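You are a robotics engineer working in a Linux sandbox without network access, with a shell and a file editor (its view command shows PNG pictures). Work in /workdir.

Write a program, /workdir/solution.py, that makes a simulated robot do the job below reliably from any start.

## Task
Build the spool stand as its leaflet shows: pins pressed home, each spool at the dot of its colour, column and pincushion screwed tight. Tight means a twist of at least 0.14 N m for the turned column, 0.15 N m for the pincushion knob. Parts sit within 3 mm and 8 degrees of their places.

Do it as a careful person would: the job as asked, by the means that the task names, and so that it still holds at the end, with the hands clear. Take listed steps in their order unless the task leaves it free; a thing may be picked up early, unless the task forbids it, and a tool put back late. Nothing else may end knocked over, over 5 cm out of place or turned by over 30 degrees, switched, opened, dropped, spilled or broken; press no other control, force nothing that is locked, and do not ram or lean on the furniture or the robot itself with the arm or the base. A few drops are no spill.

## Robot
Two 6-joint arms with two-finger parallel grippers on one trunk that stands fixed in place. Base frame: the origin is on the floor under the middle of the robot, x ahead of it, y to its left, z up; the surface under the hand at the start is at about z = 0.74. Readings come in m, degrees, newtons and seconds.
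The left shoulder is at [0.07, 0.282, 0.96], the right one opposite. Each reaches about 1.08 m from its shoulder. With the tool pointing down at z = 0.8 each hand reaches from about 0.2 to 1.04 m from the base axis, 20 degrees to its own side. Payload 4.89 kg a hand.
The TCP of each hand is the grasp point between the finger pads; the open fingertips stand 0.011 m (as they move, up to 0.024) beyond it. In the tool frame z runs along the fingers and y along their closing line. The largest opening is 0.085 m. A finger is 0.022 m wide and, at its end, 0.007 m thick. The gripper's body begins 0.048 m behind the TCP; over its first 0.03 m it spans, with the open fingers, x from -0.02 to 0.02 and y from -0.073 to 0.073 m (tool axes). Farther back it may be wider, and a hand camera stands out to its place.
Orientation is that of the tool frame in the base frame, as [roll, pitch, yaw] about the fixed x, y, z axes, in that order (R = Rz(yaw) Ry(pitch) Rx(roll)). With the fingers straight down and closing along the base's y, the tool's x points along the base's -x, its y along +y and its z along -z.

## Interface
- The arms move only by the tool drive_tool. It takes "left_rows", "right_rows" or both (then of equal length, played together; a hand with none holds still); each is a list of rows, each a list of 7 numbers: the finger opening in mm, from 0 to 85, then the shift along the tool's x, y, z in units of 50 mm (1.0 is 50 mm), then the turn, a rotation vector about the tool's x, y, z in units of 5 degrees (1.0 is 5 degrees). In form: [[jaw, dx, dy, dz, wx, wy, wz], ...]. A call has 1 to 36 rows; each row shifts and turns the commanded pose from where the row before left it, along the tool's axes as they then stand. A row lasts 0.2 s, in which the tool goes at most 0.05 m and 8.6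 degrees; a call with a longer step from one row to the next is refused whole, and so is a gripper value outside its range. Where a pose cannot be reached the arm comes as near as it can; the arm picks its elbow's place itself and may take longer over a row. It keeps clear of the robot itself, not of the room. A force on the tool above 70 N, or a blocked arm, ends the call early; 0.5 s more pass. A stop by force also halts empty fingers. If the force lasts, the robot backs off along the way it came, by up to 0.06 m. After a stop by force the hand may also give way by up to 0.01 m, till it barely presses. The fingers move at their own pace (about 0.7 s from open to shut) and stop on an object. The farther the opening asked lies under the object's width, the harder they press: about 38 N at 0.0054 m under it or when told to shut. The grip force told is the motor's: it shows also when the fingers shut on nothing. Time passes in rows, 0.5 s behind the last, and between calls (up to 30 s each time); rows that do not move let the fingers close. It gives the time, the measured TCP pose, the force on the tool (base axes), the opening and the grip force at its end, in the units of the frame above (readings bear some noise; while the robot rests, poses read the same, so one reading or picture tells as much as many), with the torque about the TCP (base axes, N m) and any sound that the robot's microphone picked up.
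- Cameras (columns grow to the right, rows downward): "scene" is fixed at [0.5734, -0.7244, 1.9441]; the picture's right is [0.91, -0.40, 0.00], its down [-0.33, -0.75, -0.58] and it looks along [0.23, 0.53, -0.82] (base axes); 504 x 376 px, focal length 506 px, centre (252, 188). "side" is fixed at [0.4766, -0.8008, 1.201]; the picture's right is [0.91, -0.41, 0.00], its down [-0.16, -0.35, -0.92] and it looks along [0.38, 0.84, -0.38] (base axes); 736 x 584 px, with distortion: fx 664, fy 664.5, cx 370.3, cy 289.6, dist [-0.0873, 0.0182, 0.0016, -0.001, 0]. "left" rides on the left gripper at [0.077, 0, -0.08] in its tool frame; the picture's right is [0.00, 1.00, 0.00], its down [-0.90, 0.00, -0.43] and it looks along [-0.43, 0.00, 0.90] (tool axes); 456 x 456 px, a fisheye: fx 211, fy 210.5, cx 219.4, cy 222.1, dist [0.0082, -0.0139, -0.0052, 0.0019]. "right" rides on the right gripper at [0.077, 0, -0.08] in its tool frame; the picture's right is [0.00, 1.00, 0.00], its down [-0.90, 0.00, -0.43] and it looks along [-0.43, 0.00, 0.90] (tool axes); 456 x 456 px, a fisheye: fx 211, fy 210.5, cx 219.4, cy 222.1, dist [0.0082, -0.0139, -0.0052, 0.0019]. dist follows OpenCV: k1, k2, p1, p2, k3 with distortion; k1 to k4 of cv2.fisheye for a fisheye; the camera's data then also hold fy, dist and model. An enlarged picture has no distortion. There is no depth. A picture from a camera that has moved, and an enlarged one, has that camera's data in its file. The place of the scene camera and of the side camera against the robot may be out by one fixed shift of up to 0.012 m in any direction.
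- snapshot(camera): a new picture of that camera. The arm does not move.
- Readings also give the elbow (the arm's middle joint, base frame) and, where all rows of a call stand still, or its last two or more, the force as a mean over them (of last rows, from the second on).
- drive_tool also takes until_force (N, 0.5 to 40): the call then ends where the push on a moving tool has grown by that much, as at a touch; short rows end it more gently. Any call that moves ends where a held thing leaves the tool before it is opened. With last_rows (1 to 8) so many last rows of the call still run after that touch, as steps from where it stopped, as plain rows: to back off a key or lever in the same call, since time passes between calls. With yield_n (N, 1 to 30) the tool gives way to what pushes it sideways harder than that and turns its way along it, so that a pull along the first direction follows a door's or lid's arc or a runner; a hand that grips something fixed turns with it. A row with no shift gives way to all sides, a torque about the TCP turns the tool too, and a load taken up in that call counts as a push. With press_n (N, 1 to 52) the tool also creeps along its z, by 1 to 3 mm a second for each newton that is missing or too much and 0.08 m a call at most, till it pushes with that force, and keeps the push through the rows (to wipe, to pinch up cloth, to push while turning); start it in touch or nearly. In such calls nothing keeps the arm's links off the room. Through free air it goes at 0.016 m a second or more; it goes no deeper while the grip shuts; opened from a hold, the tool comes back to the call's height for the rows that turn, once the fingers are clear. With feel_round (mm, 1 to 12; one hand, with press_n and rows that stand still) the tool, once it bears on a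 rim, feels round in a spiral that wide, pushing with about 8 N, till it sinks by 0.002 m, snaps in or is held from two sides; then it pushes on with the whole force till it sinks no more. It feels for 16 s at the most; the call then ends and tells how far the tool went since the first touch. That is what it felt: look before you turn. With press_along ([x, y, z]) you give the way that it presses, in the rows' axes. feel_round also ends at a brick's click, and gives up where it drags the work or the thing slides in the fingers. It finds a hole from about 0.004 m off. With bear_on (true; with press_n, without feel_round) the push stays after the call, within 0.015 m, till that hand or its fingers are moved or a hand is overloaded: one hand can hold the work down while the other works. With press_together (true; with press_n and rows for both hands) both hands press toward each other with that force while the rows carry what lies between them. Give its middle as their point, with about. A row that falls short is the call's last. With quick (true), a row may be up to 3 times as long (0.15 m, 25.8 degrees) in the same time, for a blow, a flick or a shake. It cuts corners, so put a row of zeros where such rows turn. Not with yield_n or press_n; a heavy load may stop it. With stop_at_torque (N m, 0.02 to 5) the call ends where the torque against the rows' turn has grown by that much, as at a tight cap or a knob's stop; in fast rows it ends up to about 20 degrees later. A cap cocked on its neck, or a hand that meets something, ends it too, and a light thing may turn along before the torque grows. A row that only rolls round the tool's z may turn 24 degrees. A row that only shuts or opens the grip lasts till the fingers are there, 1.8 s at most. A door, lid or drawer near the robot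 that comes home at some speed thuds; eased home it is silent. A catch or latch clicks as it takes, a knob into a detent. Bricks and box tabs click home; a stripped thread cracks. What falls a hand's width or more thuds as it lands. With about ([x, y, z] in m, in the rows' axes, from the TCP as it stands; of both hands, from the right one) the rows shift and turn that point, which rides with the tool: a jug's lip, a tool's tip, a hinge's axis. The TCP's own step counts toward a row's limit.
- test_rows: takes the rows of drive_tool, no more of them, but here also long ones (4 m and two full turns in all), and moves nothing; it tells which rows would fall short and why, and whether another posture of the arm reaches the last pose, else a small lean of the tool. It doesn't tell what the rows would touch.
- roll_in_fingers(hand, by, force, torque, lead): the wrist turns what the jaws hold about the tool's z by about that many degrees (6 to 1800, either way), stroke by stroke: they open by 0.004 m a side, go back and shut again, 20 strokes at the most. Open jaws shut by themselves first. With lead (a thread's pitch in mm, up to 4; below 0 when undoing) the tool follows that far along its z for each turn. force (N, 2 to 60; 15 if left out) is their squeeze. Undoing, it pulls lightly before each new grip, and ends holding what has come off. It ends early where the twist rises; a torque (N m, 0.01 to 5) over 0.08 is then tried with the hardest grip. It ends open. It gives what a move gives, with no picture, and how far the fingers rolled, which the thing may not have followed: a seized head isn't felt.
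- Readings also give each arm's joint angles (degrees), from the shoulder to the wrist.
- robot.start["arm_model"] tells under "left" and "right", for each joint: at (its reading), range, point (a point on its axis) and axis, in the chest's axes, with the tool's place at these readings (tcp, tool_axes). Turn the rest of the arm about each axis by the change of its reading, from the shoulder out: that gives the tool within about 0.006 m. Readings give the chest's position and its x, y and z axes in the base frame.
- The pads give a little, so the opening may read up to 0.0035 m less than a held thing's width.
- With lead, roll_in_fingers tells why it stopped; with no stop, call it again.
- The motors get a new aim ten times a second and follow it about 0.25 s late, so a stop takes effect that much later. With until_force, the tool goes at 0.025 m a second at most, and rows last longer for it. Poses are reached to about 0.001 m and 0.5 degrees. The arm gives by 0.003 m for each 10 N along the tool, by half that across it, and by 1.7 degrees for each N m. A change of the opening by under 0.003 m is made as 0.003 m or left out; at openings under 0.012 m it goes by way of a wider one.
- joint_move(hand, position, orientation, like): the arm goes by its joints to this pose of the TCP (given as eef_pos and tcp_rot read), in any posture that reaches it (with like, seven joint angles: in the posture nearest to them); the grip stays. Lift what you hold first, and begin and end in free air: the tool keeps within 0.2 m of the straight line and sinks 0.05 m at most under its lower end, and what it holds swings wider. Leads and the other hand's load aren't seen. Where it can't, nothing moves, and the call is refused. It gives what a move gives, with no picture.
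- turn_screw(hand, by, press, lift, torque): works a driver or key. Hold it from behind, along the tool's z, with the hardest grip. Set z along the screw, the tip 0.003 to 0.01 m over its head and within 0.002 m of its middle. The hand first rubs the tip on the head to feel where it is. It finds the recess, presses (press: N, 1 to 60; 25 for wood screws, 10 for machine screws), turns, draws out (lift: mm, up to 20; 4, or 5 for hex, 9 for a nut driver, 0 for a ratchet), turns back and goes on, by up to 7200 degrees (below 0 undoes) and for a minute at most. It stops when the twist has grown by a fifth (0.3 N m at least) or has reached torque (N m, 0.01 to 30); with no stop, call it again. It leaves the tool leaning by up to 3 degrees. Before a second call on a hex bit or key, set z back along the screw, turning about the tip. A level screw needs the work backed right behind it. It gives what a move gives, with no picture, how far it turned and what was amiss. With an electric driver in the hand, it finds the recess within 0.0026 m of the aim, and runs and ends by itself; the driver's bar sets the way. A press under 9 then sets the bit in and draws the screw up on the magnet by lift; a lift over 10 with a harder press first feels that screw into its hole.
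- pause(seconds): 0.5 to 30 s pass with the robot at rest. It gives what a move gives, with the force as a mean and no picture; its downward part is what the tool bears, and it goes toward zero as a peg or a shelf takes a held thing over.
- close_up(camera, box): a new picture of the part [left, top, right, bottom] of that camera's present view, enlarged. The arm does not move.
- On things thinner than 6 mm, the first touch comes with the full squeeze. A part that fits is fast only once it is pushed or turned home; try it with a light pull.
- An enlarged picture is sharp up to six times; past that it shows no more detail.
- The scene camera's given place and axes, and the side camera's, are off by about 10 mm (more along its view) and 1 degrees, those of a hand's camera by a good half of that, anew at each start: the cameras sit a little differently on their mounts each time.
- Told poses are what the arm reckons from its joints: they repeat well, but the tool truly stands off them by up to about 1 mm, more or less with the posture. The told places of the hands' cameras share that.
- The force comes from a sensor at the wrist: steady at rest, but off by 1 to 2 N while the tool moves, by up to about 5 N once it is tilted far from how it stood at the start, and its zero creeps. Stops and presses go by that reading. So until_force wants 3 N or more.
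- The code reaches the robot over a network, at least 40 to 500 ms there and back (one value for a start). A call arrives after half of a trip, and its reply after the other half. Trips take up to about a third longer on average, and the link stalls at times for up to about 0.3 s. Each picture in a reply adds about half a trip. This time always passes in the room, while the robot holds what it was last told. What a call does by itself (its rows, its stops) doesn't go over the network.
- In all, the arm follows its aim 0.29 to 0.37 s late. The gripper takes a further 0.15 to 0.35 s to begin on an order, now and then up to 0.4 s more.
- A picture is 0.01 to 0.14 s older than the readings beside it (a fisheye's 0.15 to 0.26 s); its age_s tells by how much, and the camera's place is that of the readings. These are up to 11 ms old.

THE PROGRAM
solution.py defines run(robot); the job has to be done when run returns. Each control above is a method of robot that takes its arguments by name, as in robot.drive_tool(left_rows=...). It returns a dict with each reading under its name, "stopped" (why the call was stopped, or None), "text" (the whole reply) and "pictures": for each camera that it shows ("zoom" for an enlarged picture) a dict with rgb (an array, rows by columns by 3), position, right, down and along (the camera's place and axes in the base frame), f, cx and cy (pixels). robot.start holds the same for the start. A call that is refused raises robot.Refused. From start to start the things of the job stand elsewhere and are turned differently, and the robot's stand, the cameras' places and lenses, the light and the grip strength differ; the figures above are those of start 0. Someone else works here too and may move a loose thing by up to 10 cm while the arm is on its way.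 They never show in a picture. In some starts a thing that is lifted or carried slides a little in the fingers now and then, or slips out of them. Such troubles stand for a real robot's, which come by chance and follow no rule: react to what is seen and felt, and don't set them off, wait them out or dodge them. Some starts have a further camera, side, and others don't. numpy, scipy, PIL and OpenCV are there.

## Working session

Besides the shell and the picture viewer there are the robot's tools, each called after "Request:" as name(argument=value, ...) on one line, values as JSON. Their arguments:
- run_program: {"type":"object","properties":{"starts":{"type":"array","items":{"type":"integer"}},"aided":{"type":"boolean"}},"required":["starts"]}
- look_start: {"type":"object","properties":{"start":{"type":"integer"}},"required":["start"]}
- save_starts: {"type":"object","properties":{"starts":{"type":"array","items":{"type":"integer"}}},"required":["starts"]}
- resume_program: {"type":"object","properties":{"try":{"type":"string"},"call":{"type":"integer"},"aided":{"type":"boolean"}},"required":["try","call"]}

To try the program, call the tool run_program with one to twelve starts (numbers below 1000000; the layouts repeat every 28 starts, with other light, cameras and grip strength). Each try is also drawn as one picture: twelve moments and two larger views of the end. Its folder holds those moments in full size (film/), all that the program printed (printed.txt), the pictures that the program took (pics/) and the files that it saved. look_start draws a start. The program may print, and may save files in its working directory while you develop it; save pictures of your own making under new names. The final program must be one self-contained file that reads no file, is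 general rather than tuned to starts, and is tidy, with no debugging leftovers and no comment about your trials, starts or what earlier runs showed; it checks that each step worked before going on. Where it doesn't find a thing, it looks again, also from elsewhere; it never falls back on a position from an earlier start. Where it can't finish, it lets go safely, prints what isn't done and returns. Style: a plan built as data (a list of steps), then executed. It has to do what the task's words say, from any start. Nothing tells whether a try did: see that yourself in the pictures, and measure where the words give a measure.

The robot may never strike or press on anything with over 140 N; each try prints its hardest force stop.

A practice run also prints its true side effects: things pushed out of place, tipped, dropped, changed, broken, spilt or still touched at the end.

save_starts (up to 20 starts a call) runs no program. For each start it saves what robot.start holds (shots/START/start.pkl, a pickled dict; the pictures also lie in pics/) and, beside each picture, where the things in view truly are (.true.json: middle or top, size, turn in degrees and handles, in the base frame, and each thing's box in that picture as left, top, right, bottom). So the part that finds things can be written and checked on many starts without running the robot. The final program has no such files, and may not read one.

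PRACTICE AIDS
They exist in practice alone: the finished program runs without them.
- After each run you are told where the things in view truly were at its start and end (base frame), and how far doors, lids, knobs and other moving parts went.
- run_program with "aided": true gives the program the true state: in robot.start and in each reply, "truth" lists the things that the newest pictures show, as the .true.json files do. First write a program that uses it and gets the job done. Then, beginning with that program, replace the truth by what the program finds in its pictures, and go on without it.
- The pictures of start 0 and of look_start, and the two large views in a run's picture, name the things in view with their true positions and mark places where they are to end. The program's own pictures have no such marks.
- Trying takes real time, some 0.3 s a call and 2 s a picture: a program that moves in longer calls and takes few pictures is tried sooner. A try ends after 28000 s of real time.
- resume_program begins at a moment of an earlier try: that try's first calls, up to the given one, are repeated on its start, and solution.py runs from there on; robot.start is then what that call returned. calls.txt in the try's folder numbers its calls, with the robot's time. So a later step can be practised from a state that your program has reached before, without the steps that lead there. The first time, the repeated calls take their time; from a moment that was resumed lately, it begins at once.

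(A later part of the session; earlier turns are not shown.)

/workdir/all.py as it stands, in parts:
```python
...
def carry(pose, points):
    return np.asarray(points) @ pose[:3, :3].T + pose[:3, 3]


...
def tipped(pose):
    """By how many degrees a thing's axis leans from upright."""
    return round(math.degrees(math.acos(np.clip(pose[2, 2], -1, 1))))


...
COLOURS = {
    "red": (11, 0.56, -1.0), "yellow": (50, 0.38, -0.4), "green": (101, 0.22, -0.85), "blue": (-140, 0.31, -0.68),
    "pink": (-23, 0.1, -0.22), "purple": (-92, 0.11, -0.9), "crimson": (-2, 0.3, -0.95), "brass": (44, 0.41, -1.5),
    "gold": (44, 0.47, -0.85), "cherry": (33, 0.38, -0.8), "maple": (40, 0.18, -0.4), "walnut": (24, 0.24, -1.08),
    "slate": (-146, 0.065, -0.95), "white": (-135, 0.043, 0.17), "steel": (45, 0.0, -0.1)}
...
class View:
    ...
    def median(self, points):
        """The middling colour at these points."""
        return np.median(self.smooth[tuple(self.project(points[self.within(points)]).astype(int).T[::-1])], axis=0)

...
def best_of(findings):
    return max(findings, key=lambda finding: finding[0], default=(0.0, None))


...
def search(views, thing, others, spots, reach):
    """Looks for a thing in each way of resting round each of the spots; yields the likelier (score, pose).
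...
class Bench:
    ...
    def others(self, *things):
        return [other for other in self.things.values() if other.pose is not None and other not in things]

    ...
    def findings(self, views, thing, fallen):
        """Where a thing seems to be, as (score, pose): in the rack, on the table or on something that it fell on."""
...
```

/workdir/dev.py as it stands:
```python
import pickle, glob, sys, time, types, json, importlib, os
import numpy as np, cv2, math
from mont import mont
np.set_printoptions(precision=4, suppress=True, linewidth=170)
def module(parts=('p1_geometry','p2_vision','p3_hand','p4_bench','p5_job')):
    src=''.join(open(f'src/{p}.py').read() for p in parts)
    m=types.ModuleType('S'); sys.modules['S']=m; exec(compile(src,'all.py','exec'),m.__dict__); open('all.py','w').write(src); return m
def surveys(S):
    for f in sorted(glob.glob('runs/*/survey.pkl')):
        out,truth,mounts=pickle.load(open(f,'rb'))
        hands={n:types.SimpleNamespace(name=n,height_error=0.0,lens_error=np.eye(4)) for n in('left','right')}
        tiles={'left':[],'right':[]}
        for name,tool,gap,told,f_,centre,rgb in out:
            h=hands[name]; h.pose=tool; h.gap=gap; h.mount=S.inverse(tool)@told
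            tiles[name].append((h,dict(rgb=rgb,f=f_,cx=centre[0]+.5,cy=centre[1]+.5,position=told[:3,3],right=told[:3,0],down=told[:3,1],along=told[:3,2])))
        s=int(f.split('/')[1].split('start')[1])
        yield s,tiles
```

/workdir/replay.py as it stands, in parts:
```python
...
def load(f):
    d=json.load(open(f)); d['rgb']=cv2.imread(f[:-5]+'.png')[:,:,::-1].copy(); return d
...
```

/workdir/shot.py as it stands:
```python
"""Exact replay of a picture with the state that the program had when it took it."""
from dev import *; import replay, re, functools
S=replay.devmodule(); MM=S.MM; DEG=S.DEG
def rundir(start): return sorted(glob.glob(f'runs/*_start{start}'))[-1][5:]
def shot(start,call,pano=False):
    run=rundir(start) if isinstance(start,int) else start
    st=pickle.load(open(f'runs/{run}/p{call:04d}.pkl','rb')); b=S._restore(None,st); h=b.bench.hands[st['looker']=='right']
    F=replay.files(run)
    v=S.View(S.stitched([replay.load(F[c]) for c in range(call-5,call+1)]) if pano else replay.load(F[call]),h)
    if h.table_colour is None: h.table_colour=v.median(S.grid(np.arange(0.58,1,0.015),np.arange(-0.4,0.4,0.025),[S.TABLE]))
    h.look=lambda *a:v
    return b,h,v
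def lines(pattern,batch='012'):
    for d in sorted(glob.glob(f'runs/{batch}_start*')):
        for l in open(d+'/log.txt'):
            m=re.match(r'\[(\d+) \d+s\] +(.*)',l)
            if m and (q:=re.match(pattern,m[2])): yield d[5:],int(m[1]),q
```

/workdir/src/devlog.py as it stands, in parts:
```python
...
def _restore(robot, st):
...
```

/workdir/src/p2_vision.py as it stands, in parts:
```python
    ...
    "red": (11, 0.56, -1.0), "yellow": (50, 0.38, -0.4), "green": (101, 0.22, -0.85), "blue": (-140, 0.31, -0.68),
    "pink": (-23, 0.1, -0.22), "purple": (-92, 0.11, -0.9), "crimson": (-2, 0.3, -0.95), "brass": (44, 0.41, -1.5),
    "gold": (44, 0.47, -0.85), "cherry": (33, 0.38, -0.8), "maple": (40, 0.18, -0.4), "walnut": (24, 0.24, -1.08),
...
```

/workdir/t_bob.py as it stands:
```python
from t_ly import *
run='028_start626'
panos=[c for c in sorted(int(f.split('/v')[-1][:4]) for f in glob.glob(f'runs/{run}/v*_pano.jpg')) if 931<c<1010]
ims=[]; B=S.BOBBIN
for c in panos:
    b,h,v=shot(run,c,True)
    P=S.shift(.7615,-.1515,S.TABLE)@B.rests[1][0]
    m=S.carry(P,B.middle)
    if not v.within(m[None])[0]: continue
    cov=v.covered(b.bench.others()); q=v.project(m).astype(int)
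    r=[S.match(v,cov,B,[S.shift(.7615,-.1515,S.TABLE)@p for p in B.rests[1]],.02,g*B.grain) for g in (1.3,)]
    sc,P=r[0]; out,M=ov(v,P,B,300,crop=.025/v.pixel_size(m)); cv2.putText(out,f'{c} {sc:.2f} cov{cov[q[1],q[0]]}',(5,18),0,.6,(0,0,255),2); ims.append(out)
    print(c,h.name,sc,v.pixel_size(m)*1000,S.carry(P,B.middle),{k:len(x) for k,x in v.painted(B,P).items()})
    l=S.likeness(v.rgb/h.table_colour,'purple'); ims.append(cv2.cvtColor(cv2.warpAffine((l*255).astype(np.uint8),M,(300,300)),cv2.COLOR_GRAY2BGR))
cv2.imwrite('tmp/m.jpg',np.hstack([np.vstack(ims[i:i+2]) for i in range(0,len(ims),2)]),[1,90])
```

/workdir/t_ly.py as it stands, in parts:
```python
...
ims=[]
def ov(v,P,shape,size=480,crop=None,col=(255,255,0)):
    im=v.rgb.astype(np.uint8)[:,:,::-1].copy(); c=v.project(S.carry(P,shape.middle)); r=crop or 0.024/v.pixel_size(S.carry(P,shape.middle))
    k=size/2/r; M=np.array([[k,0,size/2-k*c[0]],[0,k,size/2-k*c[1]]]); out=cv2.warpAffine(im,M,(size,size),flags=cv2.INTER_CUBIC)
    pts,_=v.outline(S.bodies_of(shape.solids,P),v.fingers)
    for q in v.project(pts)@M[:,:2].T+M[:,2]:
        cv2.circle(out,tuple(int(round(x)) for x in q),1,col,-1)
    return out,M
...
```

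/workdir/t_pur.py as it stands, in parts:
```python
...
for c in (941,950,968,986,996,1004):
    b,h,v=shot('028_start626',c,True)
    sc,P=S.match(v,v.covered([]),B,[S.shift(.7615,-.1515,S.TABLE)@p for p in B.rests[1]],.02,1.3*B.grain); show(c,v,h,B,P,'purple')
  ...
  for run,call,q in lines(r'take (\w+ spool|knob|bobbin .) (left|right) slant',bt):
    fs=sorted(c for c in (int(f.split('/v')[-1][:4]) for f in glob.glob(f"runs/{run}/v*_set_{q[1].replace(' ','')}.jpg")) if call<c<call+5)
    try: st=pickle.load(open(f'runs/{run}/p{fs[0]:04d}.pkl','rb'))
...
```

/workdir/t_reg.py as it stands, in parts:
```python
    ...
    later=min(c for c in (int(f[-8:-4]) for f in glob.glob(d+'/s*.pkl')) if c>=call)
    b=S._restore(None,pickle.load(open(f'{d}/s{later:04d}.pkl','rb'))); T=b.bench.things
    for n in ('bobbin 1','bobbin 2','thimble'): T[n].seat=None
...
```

```bash
cd /workdir; sed -n 140,420p src/p2_vision.py; nproc
```

```text
    def covered(self, things):
        """A mask of the pixels that tell nothing new: off the picture, on a finger or on one of the things."""
        mask = (~self.filled).astype(np.uint8)
        for solid, pose in self.fingers + bulk_of(things):
            points = carry(pose, solid.corners(solid.radius / 3))
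            if carry(inverse(self.pose), points)[:, 2].min() > 10 * MM:
                cv2.fillConvexPoly(mask, cv2.convexHull(self.project(points).round().astype(np.int32)), 1)
        return cv2.dilate(mask, np.ones((7, 7)), borderType=cv2.BORDER_CONSTANT, borderValue=1)


def edge_maps(rgb):
    """For each direction, how clear and sharp an edge lies across it at each pixel."""
    light = cv2.GaussianBlur(np.log(rgb + 25), (0, 0), 0.9)
    dx, dy = cv2.Sobel(light, -1, 1, 0) / 8, cv2.Sobel(light, -1, 0, 1) / 8
    xx, xy, yy = (dx * dx).mean(axis=2), (dx * dy).mean(axis=2), (dy * dy).mean(axis=2)
    energy = xx + yy + 1e-9
    steep = np.sqrt(energy)
    crest = np.maximum(steep - 0.8 * cv2.GaussianBlur(steep, (0, 0), 2.5), 0) ** 2
    clear = crest / (crest + 0.004 ** 2)
    return [clear * np.square(np.square((c * c * xx + 2 * c * s * xy + s * s * yy) / energy))
            for c, s in ((math.cos(a), math.sin(a)) for a in np.arange(DIRECTIONS) * math.pi / DIRECTIONS)]


def directions_of(normals):
    """The edge map that each normal belongs to, and weights by which the rarer directions count for more."""
    directions = np.round(np.arctan2(normals[:, 1], normals[:, 0]) / math.pi * DIRECTIONS).astype(int) % DIRECTIONS
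    weights = np.bincount(directions)[directions] ** -0.5
    return directions, weights / weights.sum()


def likeness(relative, colour):
    """How near each pixel, taken against the table's colour, is to the colour of that name.

    Steel mirrors both the warm table and the white lamps, so it ranges widely along its hue.
    """
    hue, saturation, light = COLOURS[colour]
    spread = 0.065 if colour == "steel" else 0.02 + 0.3 * saturation
    total = relative.sum(axis=-1) + 1e-3
    phases = np.array([0, 120, 240], np.float32) * DEG - hue * DEG
    apart = (((relative @ np.cos(phases) / total - saturation) / spread) ** 2
             + (relative @ np.sin(phases) / total / (0.022 + 0.07 * saturation)) ** 2)
    return np.exp(-0.5 * (apart + ((np.log(total / 3) - light) / (0.25 + 0.3 * abs(light))) ** 2))


def match(view, covered, shape, poses, reach, grain):
    """Slides a shape over a view, in poses that share their middle; returns the best (score, pose)."""
    middle = carry(poses[0], shape.middle)
    size = view.pixel_size(middle)
    if size * view.f < 60 * MM or (np.abs(view.project(middle) - view.size / 2) > view.size / 2 + reach / size).any():
        return 0.0, poses[0]
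    scale = max(1.0, grain / size)
    slack = math.ceil(reach / size / scale)
    half = slack + math.ceil(1.7 * shape.extent / size / scale)
    full = round((2 * half + 1) * scale)
    corner = (view.project(middle) - full / 2).round()
    rgb, blind = (cv2.resize(cv2.warpAffine(image, np.column_stack([np.eye(2), -corner]), (full, full),
                                            borderMode=cv2.BORDER_REPLICATE),
                             (2 * half + 1,) * 2, interpolation=cv2.INTER_AREA) for image in (view.rgb, covered))
    tints = {colour: np.where(blind, BLIND, likeness(rgb / view.hand.table_colour, colour)) for colour in shape.paint}
    chief = next(iter(view.painted(shape, poses[0]) or shape.paint))
    if reach > 35 * MM and cv2.blur(tints[chief], (3, 3)).max() < 0.5:
        return 0.0, poses[0]
    edges = [np.where(blind, BLIND / 3, layer) for layer in edge_maps(rgb)]

    def cells(points):
        pixels = (view.project(points) - corner + 0.5) * (2 * half + 1) / full
        return np.clip(pixels.astype(int), slack, 2 * half - slack)

    def slid(layers, places, weights):
        return sum(float(weight) * layer[y - slack:y + slack + 1, x - slack:x + slack + 1]
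                   for layer, (x, y), weight in zip(layers, places, weights))

    best = 0.0, poses[0]
    for pose in poses:
        points, normals = view.outline(bodies_of(shape.solids, pose))
        if len(points) == 0:
            continue
        spaced = np.unique(cells(points) // 2, axis=0, return_index=True)[1]
        directions, weights = directions_of(normals[spaced])
        scores = slid([edges[k] for k in directions], cells(points[spaced]), weights)
        patches = [slid(itertools.repeat(tints[colour]), cells(spots), itertools.repeat(1 / len(spots)))
                   for colour, spots in view.painted(shape, pose).items()]
        if patches:
            scores = scores ** 0.6 * (patches[0] * np.mean(patches, axis=0)) ** 0.2
        if scores.max() > best[0]:
            offset = (np.array(np.unravel_index(scores.argmax(), scores.shape))[::-1] - slack) * scale
            place = view.on_level(view.project(middle) + offset, middle[2])
            best = float(scores.max()), shift(*place - middle) @ pose
    return best


def likeliest(view, bodies, others, turns, shifts, odds):
    """The small motion that lays the bodies' outline best on the edges of a view.

    It is one of the turns and then one of the shifts; odds holds the logarithm of each pair's chance.
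    """
    scale = max(1.0, 0.55 * MM / view.pixel_size(carry(bodies[0][1], bodies[0][0].middle)))
    layers = np.array(edge_maps(cv2.resize(view.rgb, None, fx=1 / scale, fy=1 / scale, interpolation=cv2.INTER_AREA)))
    scores, moves = np.array(odds), np.float32(shifts @ view.pose[:3, :3]).T[..., None]
    for row, turned in zip(scores, turns):
        points, normals = view.outline([(solid, turned @ pose) for solid, pose in bodies], others + view.fingers)
        points, normals = points[view.within(points)], normals[view.within(points)]
        if len(points) >= 12:
            spaced = np.unique(view.project(points) // (3 * scale), axis=0, return_index=True)[1]
            *aside, depth = np.float32(carry(inverse(view.pose), points[spaced]).T[:, None]) + moves
            x, y = (((side * view.f / depth.clip(MM) + float(centre + 0.5)) / scale).clip(0, size - 1).astype(np.int32)
                    for side, centre, size in zip(aside, view.centre, layers.shape[:0:-1]))
            directions, weights = directions_of(normals[spaced])
            row += 40 * layers[directions, y, x] @ weights
    best_turn, best_shift = np.unravel_index(scores.argmax(), scores.shape)
    return shift(*shifts[best_shift]) @ turns[best_turn]


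def log_chances(angles, offsets, angle_spread, offset_spreads):
    """For each pair of an angle and an offset, the logarithm of its chance by the normal law."""
    return -0.5 * np.add.outer((angles / angle_spread) ** 2, ((offsets / offset_spreads) ** 2).sum(axis=1))


def refine(view, bodies, others, pivot, spread, reach=6.0):
    """Fits bodies that move as one to the edges of a view.

    spread tells how far they may shift along and turn about the pivot's axes. Returns the motion
    and the share of their outline that then lies on an edge.
    """
    def motion(change):
        return pivot @ shift(*(change * spread)[:3]) @ turn(*(change * spread)[3:]) @ inverse(pivot)

    change, share = np.zeros(6), 0.0
    noise = max(0.5, 0.12 * MM / view.pixel_size(bodies[0][1][:3, 3]))
    for span in np.geomspace(reach, 2.0 + noise, 6).tolist() + [2.0 + noise] * 2:
        moved = motion(change)
        points, normals = view.outline([(solid, moved @ pose) for solid, pose in bodies])
        seen = view.within(points) & unhidden(view.eye, points, others + view.fingers)
        if seen.sum() < max(12, 0.04 * len(seen)):
            return np.eye(4), 0.0
        points, normals, pixels = points[seen], normals[seen], view.project(points[seen])
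        offsets, contrast = view.nearest_edges(pixels, normals, span)
        slopes = np.column_stack([
            ((view.project(carry(motion(change + nudge) @ inverse(moved), points)) - pixels) * normals).sum(axis=1)
            for nudge in 0.01 * np.eye(6)]) / 0.01
        step, trust = np.zeros(6), directions_of(normals)[1] * contrast / (contrast + 4) * 40 / noise ** 2
        for _ in range(5):
            weighted = slopes.T * trust / (1 + ((offsets - slopes @ step) / (span / 3)) ** 2)
            step = np.linalg.solve(weighted @ slopes + np.eye(6), weighted @ offsets - change)
        change = change + step
        share = float(np.mean((np.abs(offsets) < 2 * noise) & (contrast > 1.2)))
    return motion(change), share


# The scores at which a finding counts, and the share of an outline that has to lie on edges.
SURE, LIKELY, FAINT, FITS = 0.48, 0.38, 0.25, 0.45


def best_of(findings):
    return max(findings, key=lambda finding: finding[0], default=(0.0, None))


def tip_shows(view, shape, pose):
    """How plainly the thin end of a shape shows where this pose puts it."""
    tip = carry(pose, shape.tip)
    tip = tip[view.within(tip) & unhidden(view.eye, tip, view.fingers + bodies_of(shape.trunk, pose))]
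    return likeness(view.median(tip) / view.hand.table_colour, next(iter(shape.paint))) if len(tip) > 2 else BLIND


def settle(view, covered, thing, pose, reach, others):
    """The exact place of a thing on a level top, near a rough one and whichever way round: (score, pose)."""
    shape, found = thing.shape, []
    for reading in shape.readings(pose):
        _, pose = match(view, covered, shape, [reading], reach, shape.grain)
        if variants := shape.variants(pose):
            _, pose = match(view, covered, shape, variants, 1.5 * shape.grain + 6 * MM * (not shape.keyed),
                            min(shape.grain, 1.2 * MM))
        middle = carry(pose, shape.middle)
        pose = refine(view, bodies_of(shape.solids, pose), bulk_of(others), shift(*middle), shape.freedom(pose),
                      max(5.0, 2.5 * shape.grain / view.pixel_size(middle)))[0] @ pose
        score, _ = match(view, covered, shape, [pose], 0.0, max(shape.grain / 1.5, 0.45 * MM))
        found.append((score + 0.5 * tip_shows(view, shape, pose), score, pose))
    return best_of(found)[1:]


def search(views, thing, others, spots, reach):
    """Looks for a thing in each way of resting round each of the spots; yields the likelier (score, pose).

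    A place that a second view bears out scores higher, and a thing that would stand askew lower.
    """
    shape, masks, rough = thing.shape, {view: view.covered(others) for view in views}, []
    for view, rest, spot in itertools.product(views, thing.rests, spots):
        score, pose = match(view, masks[view], shape, [shift(*spot) @ pose for pose in rest], reach, 1.3 * shape.grain)
        if score > BLIND + 0.01:
            rough.append((score, pose, view))
    for _, guess, view in sorted(rough, key=lambda entry: -entry[0])[:5 * len(thing.rests) + 1]:
        score, pose = settle(view, masks[view], thing, guess, 10 * MM + shape.grain, others)
        backing = [match(second, masks[second], shape, [pose], 20 * MM, shape.grain)[0]
                   for second in views if second is not view]
        yield (score + max([0.7 * score] + backing)) / 1.7 - 0.08 * askew(guess), pose


def base_in(view, base):
    """The base's pose as a camera that is not yet calibrated sees it, or None."""
    covered, pose = view.covered([]), base.pose
    for reach in (35 * MM, 8 * MM):
        sight = unit(carry(pose, BASE.middle) - view.eye)
        _, pose = best_of(match(view, covered, BASE, [shift(*depth * MM * sight) @ pose], reach, 2 * MM)
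                          for depth in range(-36, 37, 6))
    score, pose = settle(view, covered, base, pose, 3 * MM, [])
    motion, share = refine(view, bodies_of(BASE.solids, pose), [], pose, np.array([6 * MM] * 3 + [2 * DEG] * 3))
    return motion @ pose if score > LIKELY and share > 0.7 else None
2
```

```bash
cd /workdir; cp -r src src_v8b; sed -i 's/"purple": (-92, 0.11, -0.9)/"purple": (-101, 0.14, -0.68)/' src/p2_vision.py; awk 'length>120' src/p*.py; ./build.sh; (SRC=src OMP_NUM_THREADS=1 python t_reg.py > tmp/reg.out 2>&1 &) ; OMP_NUM_THREADS=1 python t_bob.py; OMP_NUM_THREADS=1 python t_pur.py 2>&1 | head -24
```

```text
2011 solution.py
941 left 0.5754373669624329 0.7350284742779608 [ 0.7633 -0.1518  0.75  ] {'purple': 29}
950 right 0.42473775148391724 0.7322062958879688 [ 0.7615 -0.1522  0.75  ] {'purple': 33}
960 left 0.15518459677696228 0.528913187050969 [ 0.7415 -0.1625  0.75  ] {'purple': 29}
968 right 0.4224870800971985 0.5290910948212929 [ 0.7622 -0.1514  0.75  ] {'purple': 33}
986 right 0.42815035581588745 0.4251835380483131 [ 0.7625 -0.1527  0.75  ] {'purple': 35}
996 left 0.5890691876411438 0.6411767444842625 [ 0.7631 -0.1508  0.75  ] {'purple': 31}
1004 right 0.47475600242614746 0.6344221293363563 [ 0.7615 -0.1502  0.75  ] {'purple': 33}
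941 purple 90 along [0.06 0.13 0.18] across [-0.01  0.    0.02] light [-0.68 -0.44 -0.3 ] like 0.58
950 purple 90 along [0.02 0.14 0.2 ] across [-0.01 -0.    0.02] light [-0.6  -0.43 -0.25] like 0.44
968 purple 90 along [0.04 0.17 0.2 ] across [-0.01 -0.    0.01] light [-0.83 -0.5  -0.28] like 0.49
986 purple 90 along [0.04 0.17 0.2 ] across [-0.01 -0.    0.01] light [-0.95 -0.34 -0.14] like 0.43
996 purple 90 along [0.04 0.11 0.18] across [-0.01  0.01  0.02] light [-0.77 -0.41 -0.28] like 0.53
1004 purple 90 along [0.04 0.17 0.21] across [-0.01 -0.    0.01] light [-0.72 -0.55 -0.31] like 0.53
025_start610:674 0.59 purple 0 along [0.08 0.13 0.16] across [0.01 0.02 0.03] light [-0.98 -0.83 -0.72] like 0.64
025_start611:498 0.54 purple 0 along [0.03 0.08 0.09] across [0.01 0.02 0.02] light [-0.58 -0.51 -0.31] like 0.42
025_start612:455 0.70 purple 0 along [0.12 0.17 0.19] across [-0.01 -0.01 -0.  ] light [-0.87 -0.8  -0.74] like 0.73
025_start613:469 0.66 purple 0 along [0.06 0.16 0.19] across [0.   0.01 0.02] light [-1.06 -0.95 -0.82] like 0.55
025_start614:557 0.64 purple 0 along [0.05 0.13 0.16] across [0.01 0.01 0.02] light [-1.09 -0.81 -0.64] like 0.59
025_start615:606 0.65 purple 0 along [0.11 0.16 0.19] across [-0.01 -0.    0.01] light [-0.97 -0.9  -0.83] like 0.70
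025_start616:464 0.71 purple 0 along [0.11 0.15 0.18] across [-0.   -0.    0.01] light [-0.81 -0.76 -0.68] like 0.82
025_start617:450 0.62 purple 0 along [0.09 0.16 0.19] across [0.01 0.01 0.02] light [-0.93 -0.8  -0.57] like 0.62
025_start618:488 0.68 purple 0 along [0.12 0.16 0.19] across [-0.01 -0.    0.  ] light [-0.83 -0.76 -0.66] like 0.78
025_start619:461 0.65 purple 0 along [0.06 0.17 0.2 ] across [-0.01 -0.    0.01] light [-0.92 -0.76 -0.64] like 0.60
025_start621:447 0.67 purple 0 along [0.07 0.16 0.19] across [-0.    0.    0.01] light [-0.92 -0.76 -0.62] like 0.64
026_start622:551 0.64 purple 0 along [0.04 0.11 0.14] across [0. 0. 0.] light [-0.56 -0.5  -0.22] like 0.65
026_start623:499 0.58 purple 0 along [0.03 0.15 0.18] across [0.01 0.01 0.03] light [-1.33 -1.05 -0.66] like 0.44
013_start401:420 0.55 pink 90 along [0.1  0.12 0.15] across [-0.03 -0.02  0.03] light [-0.81 -0.3  -0.06] like 0.42
013_start402:297 0.44 red 90 along [0.54 0.63 0.69] across [-0.02 -0.    0.02] light [-1.34 -1.24 -1.  ] like 0.79
013_start402:359 0.53 green 90 along [0.18 0.25 0.31] across [-0.02  0.02  0.03] light [-1.52 -0.89 -0.55] like 0.46
013_start403:439 0.64 pink 90 along [0.11 0.13 0.16] across [-0.    0.01  0.05] light [-0.67 -0.32 -0.16] like 0.57
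013_start406:339 0.56 pink 90 along [0.08 0.12 0.15] across [-0.02  0.01  0.07] light [-0.78 -0.35 -0.1 ] like 0.42
```

View /workdir/tmp/m.jpg

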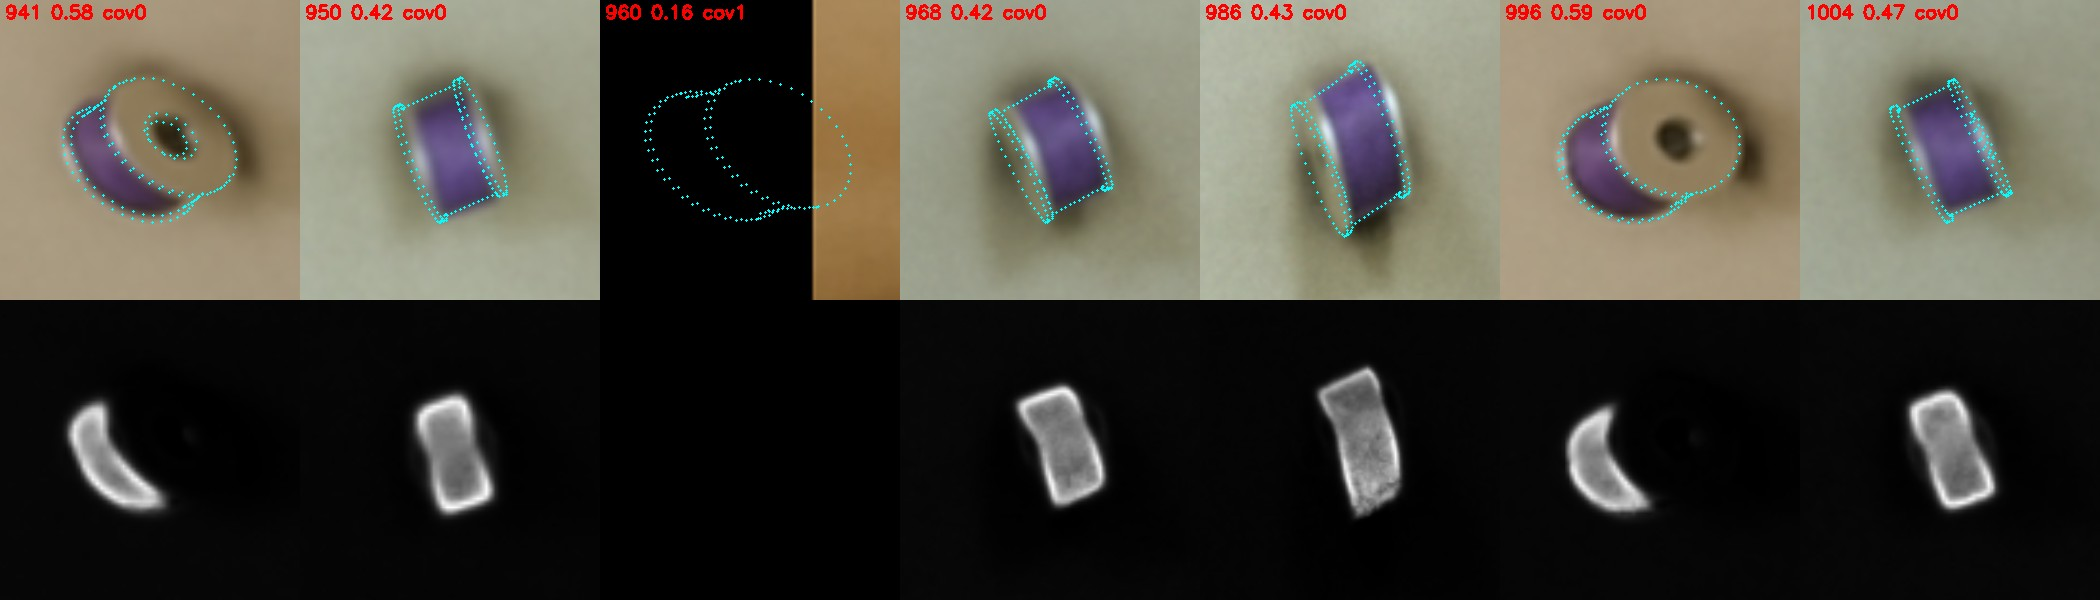

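```bash
cd /workdir; grep -n "def findings" -A75 src/p4_bench.py; cat t_ly.py | head -30
```

```text
88:    def findings(self, views, thing, fallen):
89-        """Where a thing seems to be, as (score, pose): in the rack, on the table or on something that it fell on."""
90-        others, rack = self.others(*self.with_riders(thing)), self.things["rack"]
91-        for view, slot in itertools.product(views, self.free_slots(thing)):
92-            yield settle(view, view.covered([other for other in others if other is not rack]), thing, rack.pose @ slot,
93-                         4 * MM, others)
94-        cell = 0.1 if thing.shape.extent < 0.05 else 0.15
95-        spots = grid(np.arange(0.45, 1.26, cell), np.arange(-0.65, 0.66, cell), [TABLE])
96-        yield from search(views, thing, others, spots, 0.55 * cell)
97-        for ledge in [other for other in others if fallen and other.shape in LEDGES]:
98-            top = carry(ledge.pose, UP * LEDGES[ledge.shape])
99-            hiding = [other for other in others if other is not ledge and (
100-                other.pose[2, 3] + other.shape.height > top[2] or not ledge.rides_on(other))]
101-            for score, pose in search(views, thing, hiding, [top], ledge.shape.radius):
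102-                under = np.append(carry(pose, thing.shape.middle)[:2], top[2] - 2 * MM)
103-                if ledge.shape.solids[0].holds(carry(inverse(ledge.pose), under)):
104-                    yield score, pose
105-
106-    def recognise(self, views, thing, anew):
107-        """A loose thing in wide views, as (score, pose): near its last place, or else wherever it is."""
108-        others = self.others(*self.with_riders(thing))
109-        if thing.pose is not None and not anew:
110-            if any(part.fast for part in self.with_riders(thing)) and any(self.follow(view, thing) for view in views):
111-                return 1.0, thing.pose
112-            score, pose = best_of(settle(view, view.covered(others), thing, thing.pose, 15 * MM, others)
113-                                  for view in views)
114-            if score > LIKELY:
115-                return 1.0, pose
116-        if anew or thing.shape in (LEAFLET, BASE, RACK):
117-            return best_of(self.findings(views, thing, fallen=False))
118-        return self.track_down(views, thing)
119-
120-    def track_down(self, views, thing):
121-        """Looks from close by at the likeliest places of a part that has gone."""
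122-        spots, tried, best = [] if thing.pose is None else [(SURE, thing.middle)], [], (0.0, None)
123-        thing.lose()
124-        spots += [(score, carry(pose, thing.shape.middle)) for score, pose in self.findings(views, thing, fallen=True)]
125-        for score, spot in sorted(spots, key=lambda entry: 0.4 * math.dist(entry[1][:2], thing.lost_at[:2]) - entry[0]):
126-            if score > BLIND and len(tried) < 3 and all(math.dist(spot, other) > 25 * MM for other in tried):
127-                tried.append(spot)
128-                best = best_of([best, *self.findings(self.close_views(spot, thing.shape.extent), thing, fallen=True)])
129-                if best[0] > SURE:
130-                    break
131-        return (1.0, best[1]) if best[0] > LIKELY else (0.0, None)
132-
133-    def vantages(self, hand, target):
134-        """The poses, clear of everything, from which a hand's camera faces a point, each with its wrist's roll."""
135-        cloud = self.cloud()
136-        for lean, side, azimuth in itertools.product((0, 20, 40), (-25, 0, 25), range(0, 360, 20)):
137-            axes = turn(x=side * DEG, y=-lean * DEG) @ hand_axes(azimuth * DEG, 0)
138-            sight = (axes @ hand.mount)[:3, 2]
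139-            tool = hand.camera_at(target - 0.27 * sight, axes)
140-            joints = joints_for(hand.side, tool, spare=15 * MM)
141-            if joints is not None and sight[2] < -0.7 and clearance(
142-                    tool, gripper_boxes(WIDEST), cloud, TABLE + 50 * MM, arm_at(hand.side, joints)[1]) > 40 * MM:
143-                yield joints[5], tool
144-
145-    def close_views(self, spot, extent):
146-        """A view of a spot from where the least of it is hidden, or none if no hand gets there."""
147-        points, bodies, options = spot + extent * np.vstack([circle(8), circle(8) / 2]), bulk_of(self.others()), []
148-        for hand in [hand for hand in self.hands if not hand.load]:
149-            for roll, tool in self.vantages(hand, spot):
150-                camera = tool @ hand.mount
151-                options.append((unhidden(camera[:3, 3], points, bodies).mean() - abs(camera[2, 2] + 0.88)
152-                                - 0.05 * abs(roll), hand, tool))
153-        if not options:
154-            return []
155-        _, hand, tool = best_of(options)
156-        self.fly(hand, tool)
157-        return [hand.look(spot, extent + 30 * MM)]
158-
159-    def free_slots(self, thing):
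160-        """The places in the rack that are open to a thing."""
161-        rack = self.things["rack"]
162-        if thing.shape is not PIN or rack.pose is None:
163-            return []
from shot import *
ims=[]
def ov(v,P,shape,size=480,crop=None,col=(255,255,0)):
    im=v.rgb.astype(np.uint8)[:,:,::-1].copy(); c=v.project(S.carry(P,shape.middle)); r=crop or 0.024/v.pixel_size(S.carry(P,shape.middle))
    k=size/2/r; M=np.array([[k,0,size/2-k*c[0]],[0,k,size/2-k*c[1]]]); out=cv2.warpAffine(im,M,(size,size),flags=cv2.INTER_CUBIC)
    pts,_=v.outline(S.bodies_of(shape.solids,P),v.fingers)
    for q in v.project(pts)@M[:,:2].T+M[:,2]:
        cv2.circle(out,tuple(int(round(x)) for x in q),1,col,-1)
    return out,M
if __name__=='__main__':
  for call in (603,643,735,793,866):
    b,h,v=shot(626,call); t=b.bench.things['thimble']; t.upset=True
    o=b.bench.others(t)
    sc,P=S.best_of(b.bench.findings([v],t,False))
    out,M=ov(v,P,t.shape,380); cv2.putText(out,f'{call} {sc:.2f} {S.tipped(P)}',(5,18),0,.6,(0,0,255),2); ims.append(out)
    print(call,sc,v.size,v.pixel_size(S.carry(P,t.shape.middle))*1000,h.table_colour)
    sc_=max(1,t.shape.grain/1.5/v.pixel_size(S.carry(P,t.shape.middle)))
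    rgb=cv2.resize(v.rgb,None,fx=1/sc_,fy=1/sc_,interpolation=cv2.INTER_AREA)
    e=np.max(S.edge_maps(rgb),axis=0); l=S.likeness(rgb/h.table_colour,'steel')
    M2=M.copy(); M2[:,:2]*=sc_
    for x in (e,l): ims.append(cv2.cvtColor(cv2.warpAffine((x*255).astype(np.uint8),M2,(380,380)),cv2.COLOR_GRAY2BGR))
  cv2.imwrite('tmp/m.jpg',np.hstack([np.vstack(ims[i:i+3]) for i in range(0,len(ims),3)]),[1,90])
```

```bash
cd /workdir; cat > t_bob2.py <<'E'
from t_ly import *
run='028_start626'; ims=[]; B=S.BOBBIN
print(sorted(f.split('/')[-1] for f in glob.glob(f'runs/{run}/v*') if 931<int(f.split('/v')[-1][:4])<1010))
for c in (952,970,988,1006):
    try: b,h,v=shot(run,c)
    except Exception as e: print(c,e); continue
    t=[t for t in b.bench.things.values() if t.shape is B and t.pose is None][0]; t.upset=True
    f=sorted(b.bench.findings([v],t,True),key=lambda e:-e[0])
    print(c,h.name,[(round(s,2),S.carry(p,B.middle).round(4),S.tipped(p),p[:3,2].round(2)) for s,p in f[:3]])
    if f:
        sc,P=f[0]; out,M=ov(v,P,B,420); cv2.putText(out,f'{c} {sc:.2f}',(5,18),0,.6,(0,0,255),2); ims.append(out)
cv2.imwrite('tmp/m.jpg',np.hstack(ims),[1,90])
E
OMP_NUM_THREADS=1 python t_bob2.py; cat tmp/reg.out
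```

```text
['v0941_pano.jpg', 'v0950_fit_base.jpg', 'v0950_pano.jpg', 'v0960_pano.jpg', 'v0968_pano.jpg', 'v0978_pano.jpg', 'v0986_pano.jpg', 'v0996_pano.jpg', 'v1004_pano.jpg', 'v1008_fit_deck.jpg']
952 right [(0.55, array([ 0.7622, -0.1506,  0.75  ]), 90, array([-0.38,  0.92,  0.  ]))]
970 right [(0.5, array([ 0.762 , -0.1504,  0.7501]), 90, array([ 0.38, -0.92,  0.  ]))]
988 right [(0.54, array([ 0.762 , -0.1506,  0.7499]), 90, array([-0.38,  0.92,  0.  ]))]
1006 right [(0.53, array([ 0.7622, -0.1504,  0.7499]), 90, array([-0.38,  0.92,  0.  ]))]
```

View /workdir/tmp/m.jpg

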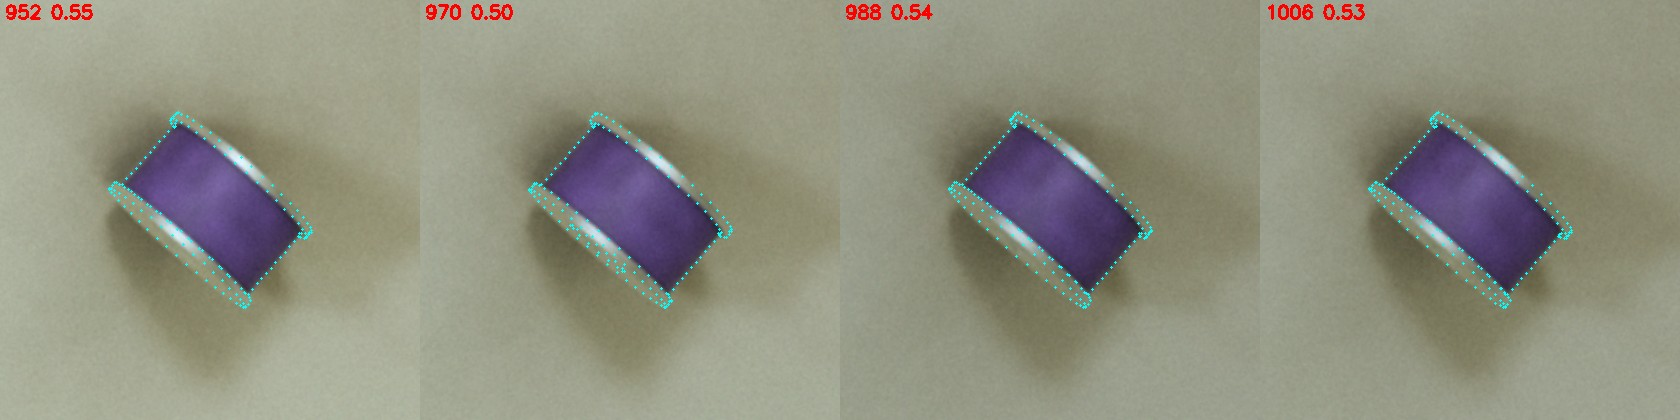

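```bash
cd /workdir; while pgrep -f t_reg.py >/dev/null; do sleep 3; done; cat tmp/reg.out; python - <<'E'
import pickle,numpy as np
a=pickle.load(open('tmp/reg_src_v8.pkl','rb')); b=pickle.load(open('tmp/reg_src.pkl','rb'))
for kind in ('sight','pano'):
  for nm in ('bobbin','thimble'):
    ks=[k for k in a if k[0]==kind and k[3].startswith(nm) and k in b]
    sa=np.array([a[k][0] for k in ks]); sb=np.array([b[k][0] for k in ks]); d=np.array([np.linalg.norm(a[k][1]-b[k][1]) for k in ks])*1000
    print(kind,nm,len(ks),'old min/med %.2f %.2f new %.2f %.2f'%(sa.min(),np.median(sa),sb.min(),np.median(sb)),'moved',np.sort(d)[-6:].round(1))
    if kind=='pano': print('   second', np.sort([b[k][2] for k in ks])[-30:].round(2))
E
```

```text
sight bobbin 52 old min/med 0.43 0.57 new 0.48 0.64 moved [0. 0. 0. 0. 0. 0.]
sight thimble 28 old min/med 0.23 0.62 new 0.34 0.71 moved [ 0.   0.1  2.8  4.5  5.  15. ]
pano bobbin 48 old min/med 0.00 0.60 new 0.00 0.58 moved [   3.1    3.3    4.   328.3  329.  1250.2]
   second [0.   0.   0.   0.   0.   0.   0.   0.   0.44 0.46 0.47 0.48 0.48 0.51
 0.51 0.52 0.53 0.54 0.55 0.56 0.56 0.58 0.58 0.59 0.6  0.6  0.6  0.61
 0.68 0.68]
pano thimble 24 old min/med 0.49 0.57 new 0.58 0.66 moved [0.1 0.2 1.3 1.9 2.5 2.9]
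   second [0.   0.32 0.32 0.32 0.33 0.33 0.34 0.35 0.35 0.36 0.37 0.37 0.37 0.37
 0.37 0.38 0.38 0.38 0.38 0.4  0.41 0.41 0.43 0.49]
```

```bash
cd /workdir; python - <<'E'
import pickle,numpy as np
a=pickle.load(open('tmp/reg_src_v8.pkl','rb')); b=pickle.load(open('tmp/reg_src.pkl','rb'))
for k in a:
    if k[0]=='pano' and k[3].startswith('bobbin') and (b[k][0]<.5 or a[k][0]<.5 or np.linalg.norm(a[k][1]-b[k][1])>.01): print(k,round(a[k][0],2),a[k][1].round(3),round(b[k][0],2),b[k][1].round(3))
E
grep -n "SHORT_FALL" -B12 -A25 src/p5_job.py | head -150
```

```text
('pano', '025_start614', 58, 'bobbin 2') 0.55 [ 0.945 -0.18   0.746] 0.47 [ 0.945 -0.18   0.746]
('pano', '025_start620', 58, 'bobbin 2') 0.46 [ 0.804 -0.262  0.746] 0.46 [ 0.804 -0.262  0.746]
('pano', '026_start624', 58, 'bobbin 2') 0.49 [ 0.76  -0.25   0.746] 0.44 [ 0.76  -0.25   0.746]
('pano', '026_start625', 58, 'bobbin 2') 0.55 [ 0.939 -0.021  0.746] 0.48 [ 0.939 -0.021  0.746]
('pano', '026_start629', 58, 'bobbin 1') 0.52 [ 0.922 -0.301  0.746] 0.41 [ 0.92  -0.302  0.746]
('pano', '026_start629', 58, 'bobbin 2') 0 [0. 0. 0.] 0 [0. 0. 0.]
('pano', '026_start630', 59, 'bobbin 1') 0.57 [ 0.898 -0.406  0.746] 0.49 [ 1.015 -0.099  0.746]
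('pano', '026_start630', 59, 'bobbin 2') 0.56 [ 1.017 -0.099  0.746] 0.48 [ 0.898 -0.406  0.746]
('pano', '026_start631', 59, 'bobbin 2') 0.43 [ 0.973 -0.245  0.746] 0 [0. 0. 0.]
36-
37-# Where a standing part is held (mm): its width there, the height, and how much lower the fingers may reach.
38-GRIPS = {BASE: (7.9, 33, 5.5), COLUMN: (31.6, 112, 13.2), PIN: (5.9, 54, 14), DECK: (30, 19, 6.5),
39-         KNOB: (47.7, 12, 5.5), BOBBIN: (20.6, 6.5, 4.7), THIMBLE: (18.2, 10, 7),
40-         **{shape: (31.9, 44, 14) for shape in SPOOLS.values()}}
41-# Where else than at its middle a lying part may be held.
42-FURTHER_HOLDS = {PIN: (59,), COLUMN: (45, 91, 131)}
43-TWO_ENDED = (PIN, BOBBIN, *SPOOLS.values())
44-# The most that the tool may tilt (degrees) for each kind of joint.
45-STEEPEST = {"slide": 30, "screw": 0, "press": 45, "rest": 30, "stand": 60}
46-HOVER = 70 * MM
47-# From how high a squat or overturned part may be let go when a fingertip meets the table first.
48:SHORT_FALL = 8.5 * MM
49-
50-
51-@dataclass
52-class Grasp:
53-    """A way to hold a thing.
54-
55-    tool is the tool's pose in the thing's frame, and slant its angle (degrees) to the thing's axis;
56-    pinch is the point between the pads in the tool's frame.
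57-    """
58-    tool: np.ndarray
59-    slant: float
60-    pinch: np.ndarray
61-    width: float
62-    opening: float
63-
64-    def release_for(self, shape):
65-        return max(self.opening, opening_for(shape))
66-
67-    def is_firm_on(self, shape):
68-        """Whether the thing lies well within the pads, and is held not far from its middle."""
69-        return abs(self.pinch[0]) < 8 * MM and math.dist(carry(self.tool, self.pinch), shape.middle) < 45 * MM
70-
71-
72-@dataclass
73-class Move:
--
172-        return {spin: cost for spin, cost in found.items() if cost < math.inf}
173-
174-    if isinstance(thing.host, Hand):
175-        takes = [(thing.host, thing.pose, replace(thing.host.grasp, tool=inverse(thing.seat)), {0: 0.0})]
176-    else:
177-        takes = [(hand, pose, grasp, costs(hand, pose, grasp, grasp.opening, spins, HOVER))
178-                 for pose in readings_for_grasp(thing) for hand in bench.hands
179-                 for grasp, spins in [*side_grasps(shape, pose), *end_grasps(shape, pose)]
180-                 if daring or grasp.is_firm_on(shape)]
181-    for step in steps:
182-        target, moves = bench.seat_of(step), []
183-        keyed = shape.keyed and step.joint != "stand"
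184:        fall = SHORT_FALL * (step.host is None and (shape is BOBBIN or tipped(thing.pose) > 135))
185-        for hand, pose, grasp, taking in takes:
186-            if taking and abs(tilt_for(grasp.slant, target)) <= STEEPEST[step.joint]:
187-                spins = taking if keyed else itertools.chain(*spins_for(grasp.slant, target))
188-                setting = costs(hand, target, grasp, grasp.release_for(shape), spins, step.lead_in + HOVER, fall)
189-                for last, cost in setting.items():
190-                    first = last if keyed else min(taking, key=taking.get)
191-                    moves.append((taking[first] + cost + hand.parked, Move(
192-                        hand, thing, pose, replace(grasp, tool=turn(z=first * DEG) @ grasp.tool),
193-                        replace(step, seat=step.seat @ turn(z=(last - first) * DEG)))))
194-        if moves:
195-            return min(moves, key=lambda entry: entry[0])[1]
196-    return None
197-
198-
199-def from_segment(points, start, end):
200-    """How far points lie from a straight way, as seen from above."""
201-    offsets, way = points[:, :2] - start[:2], (end - start)[:2]
202-    return np.linalg.norm(offsets - np.clip(offsets @ way / (way @ way + 1e-9), 0, 1)[:, None] * way, axis=1)
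203-
204-
205-def beyond_reach(point):
206-    """How far a point lies outside the part of the table where both hands work at ease."""
207-    return max(0.0, *(np.linalg.norm((point - shoulder(side))[:2]) - 0.8 for side in (1, -1)))
208-
209-
```

```bash
cd /workdir; cat > t_pur2.py <<'E'
from shot import *
import sys
a=pickle.load(open('tmp/reg_src_v8.pkl','rb')); B=S.BOBBIN
cands=eval(sys.argv[1]); res={c:[] for c in cands}; ly={c:[] for c in cands}
cache={}
for k in a:
    if k[0]!='pano' or not k[3].startswith('bobbin') or a[k][0]==0: continue
    _,run,call,n=k; d='runs/'+run
    if run not in cache:
        panos=sorted(int(f.split('/v')[-1][:4]) for f in glob.glob(d+'/v*_pano.jpg')); i=panos.index(call)
        views=[shot(run,c,True)[2] for c in panos[i-1:i+1]]
        later=min(c for c in (int(f[-8:-4]) for f in glob.glob(d+'/s*.pkl')) if c>=call)
        b=S._restore(None,pickle.load(open(f'{d}/s{later:04d}.pkl','rb')))
        for m in ('bobbin 1','bobbin 2','thimble'): b.bench.things[m].seat=None
        cache={run:(views,b)}
    views,b=cache[run]; t=b.bench.things[n]
    for c in cands:
        S.COLOURS['purple']=c
        res[c].append(S.best_of(S.search(views,t,b.bench.others(t),[np.append(a[k][1][:2],S.TABLE)],.04))[0])
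for calls,pano in (((941,950),True),((968,),True),((986,),True),((996,1004),True),((952,),False),((970,),False),((988,),False),((1006,),False)):
    sh=[shot('028_start626',c,pano) for c in calls]; b=sh[0][0]
    t=[t for t in b.bench.things.values() if t.shape is B and t.pose is None][0]; t.upset=True
    for c in cands:
        S.COLOURS['purple']=c
        ly[c].append(S.best_of(S.search([s[2] for s in sh],t,b.bench.others(t),[np.array([.76,-.15,S.TABLE])],.04))[0])
for c in cands: print(c,np.sort(res[c])[:7].round(2),'med %.3f'%np.median(res[c]),'lying',np.round(ly[c],2))
E
(OMP_NUM_THREADS=1 python t_pur2.py "[(-92,.11,-.9),(-98,.12,-.8),(-98,.13,-.85)]" > tmp/a.out 2>&1 &) ; OMP_NUM_THREADS=1 python t_pur2.py "[(-101,.14,-.68),(-96,.125,-.75),(-98,.115,-.7)]"; while pgrep -f t_pur2.py >/dev/null; do sleep 1; done; cat tmp/a.out
```

```text
(-101, 0.14, -0.68) [0.   0.41 0.43 0.46 0.46 0.48 0.48] med 0.572 lying [0.66 0.47 0.45 0.67 0.54 0.53 0.54 0.53]
(-96, 0.125, -0.75) [0.41 0.46 0.46 0.48 0.51 0.52 0.52] med 0.601 lying [0.61 0.42 0.39 0.61 0.47 0.45 0.46 0.45]
(-98, 0.115, -0.7) [0.   0.42 0.44 0.45 0.48 0.49 0.5 ] med 0.570 lying [0.61 0.41 0.38 0.6  0.45 0.43 0.43 0.44]
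```

```bash
cd /workdir; sleep 5; cat tmp/a.out; (OMP_NUM_THREADS=1 python t_pur2.py "[(-99,.14,-.8),(-100,.15,-.85),(-98,.15,-.78)]" > tmp/b.out 2>&1 &) ; OMP_NUM_THREADS=1 python t_pur2.py "[(-97,.14,-.85),(-97,.16,-.85),(-95,.15,-.8)]"; sleep 6; cat tmp/b.out
```

```text
bash: 15586 Killed                     OMP_NUM_THREADS=1 python t_pur2.py "[(-97,.14,-.85),(-97,.16,-.85),(-95,.15,-.8)]"
```

```bash
cd /workdir; free -m | head -2; cat tmp/b.out; pgrep -fa t_pur2; while pgrep -f "python t_pur2" >/dev/null; do sleep 1; done; cat tmp/b.out; timeout 400 python t_pur2.py "[(-92,.11,-.9),(-97,.14,-.85),(-97,.16,-.85),(-95,.15,-.8)]"
```

```text
               total        used        free      shared  buff/cache   available
Mem:            3984        2359        1668          13         160        1624
(-92, 0.11, -0.9) [0.42 0.46 0.48 0.52 0.55 0.55 0.55] med 0.605 lying [0.53 0.37 0.34 0.54 0.   0.   0.   0.  ]
(-97, 0.14, -0.85) [0.41 0.48 0.49 0.5  0.54 0.54 0.55] med 0.627 lying [0.61 0.44 0.42 0.63 0.51 0.49 0.51 0.5 ]
(-97, 0.16, -0.85) [0.41 0.48 0.49 0.52 0.54 0.54 0.54] med 0.634 lying [0.62 0.46 0.44 0.65 0.56 0.5  0.55 0.54]
(-95, 0.15, -0.8) [0.41 0.46 0.49 0.49 0.53 0.54 0.54] med 0.617 lying [0.61 0.44 0.42 0.63 0.51 0.51 0.52 0.5 ]
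```

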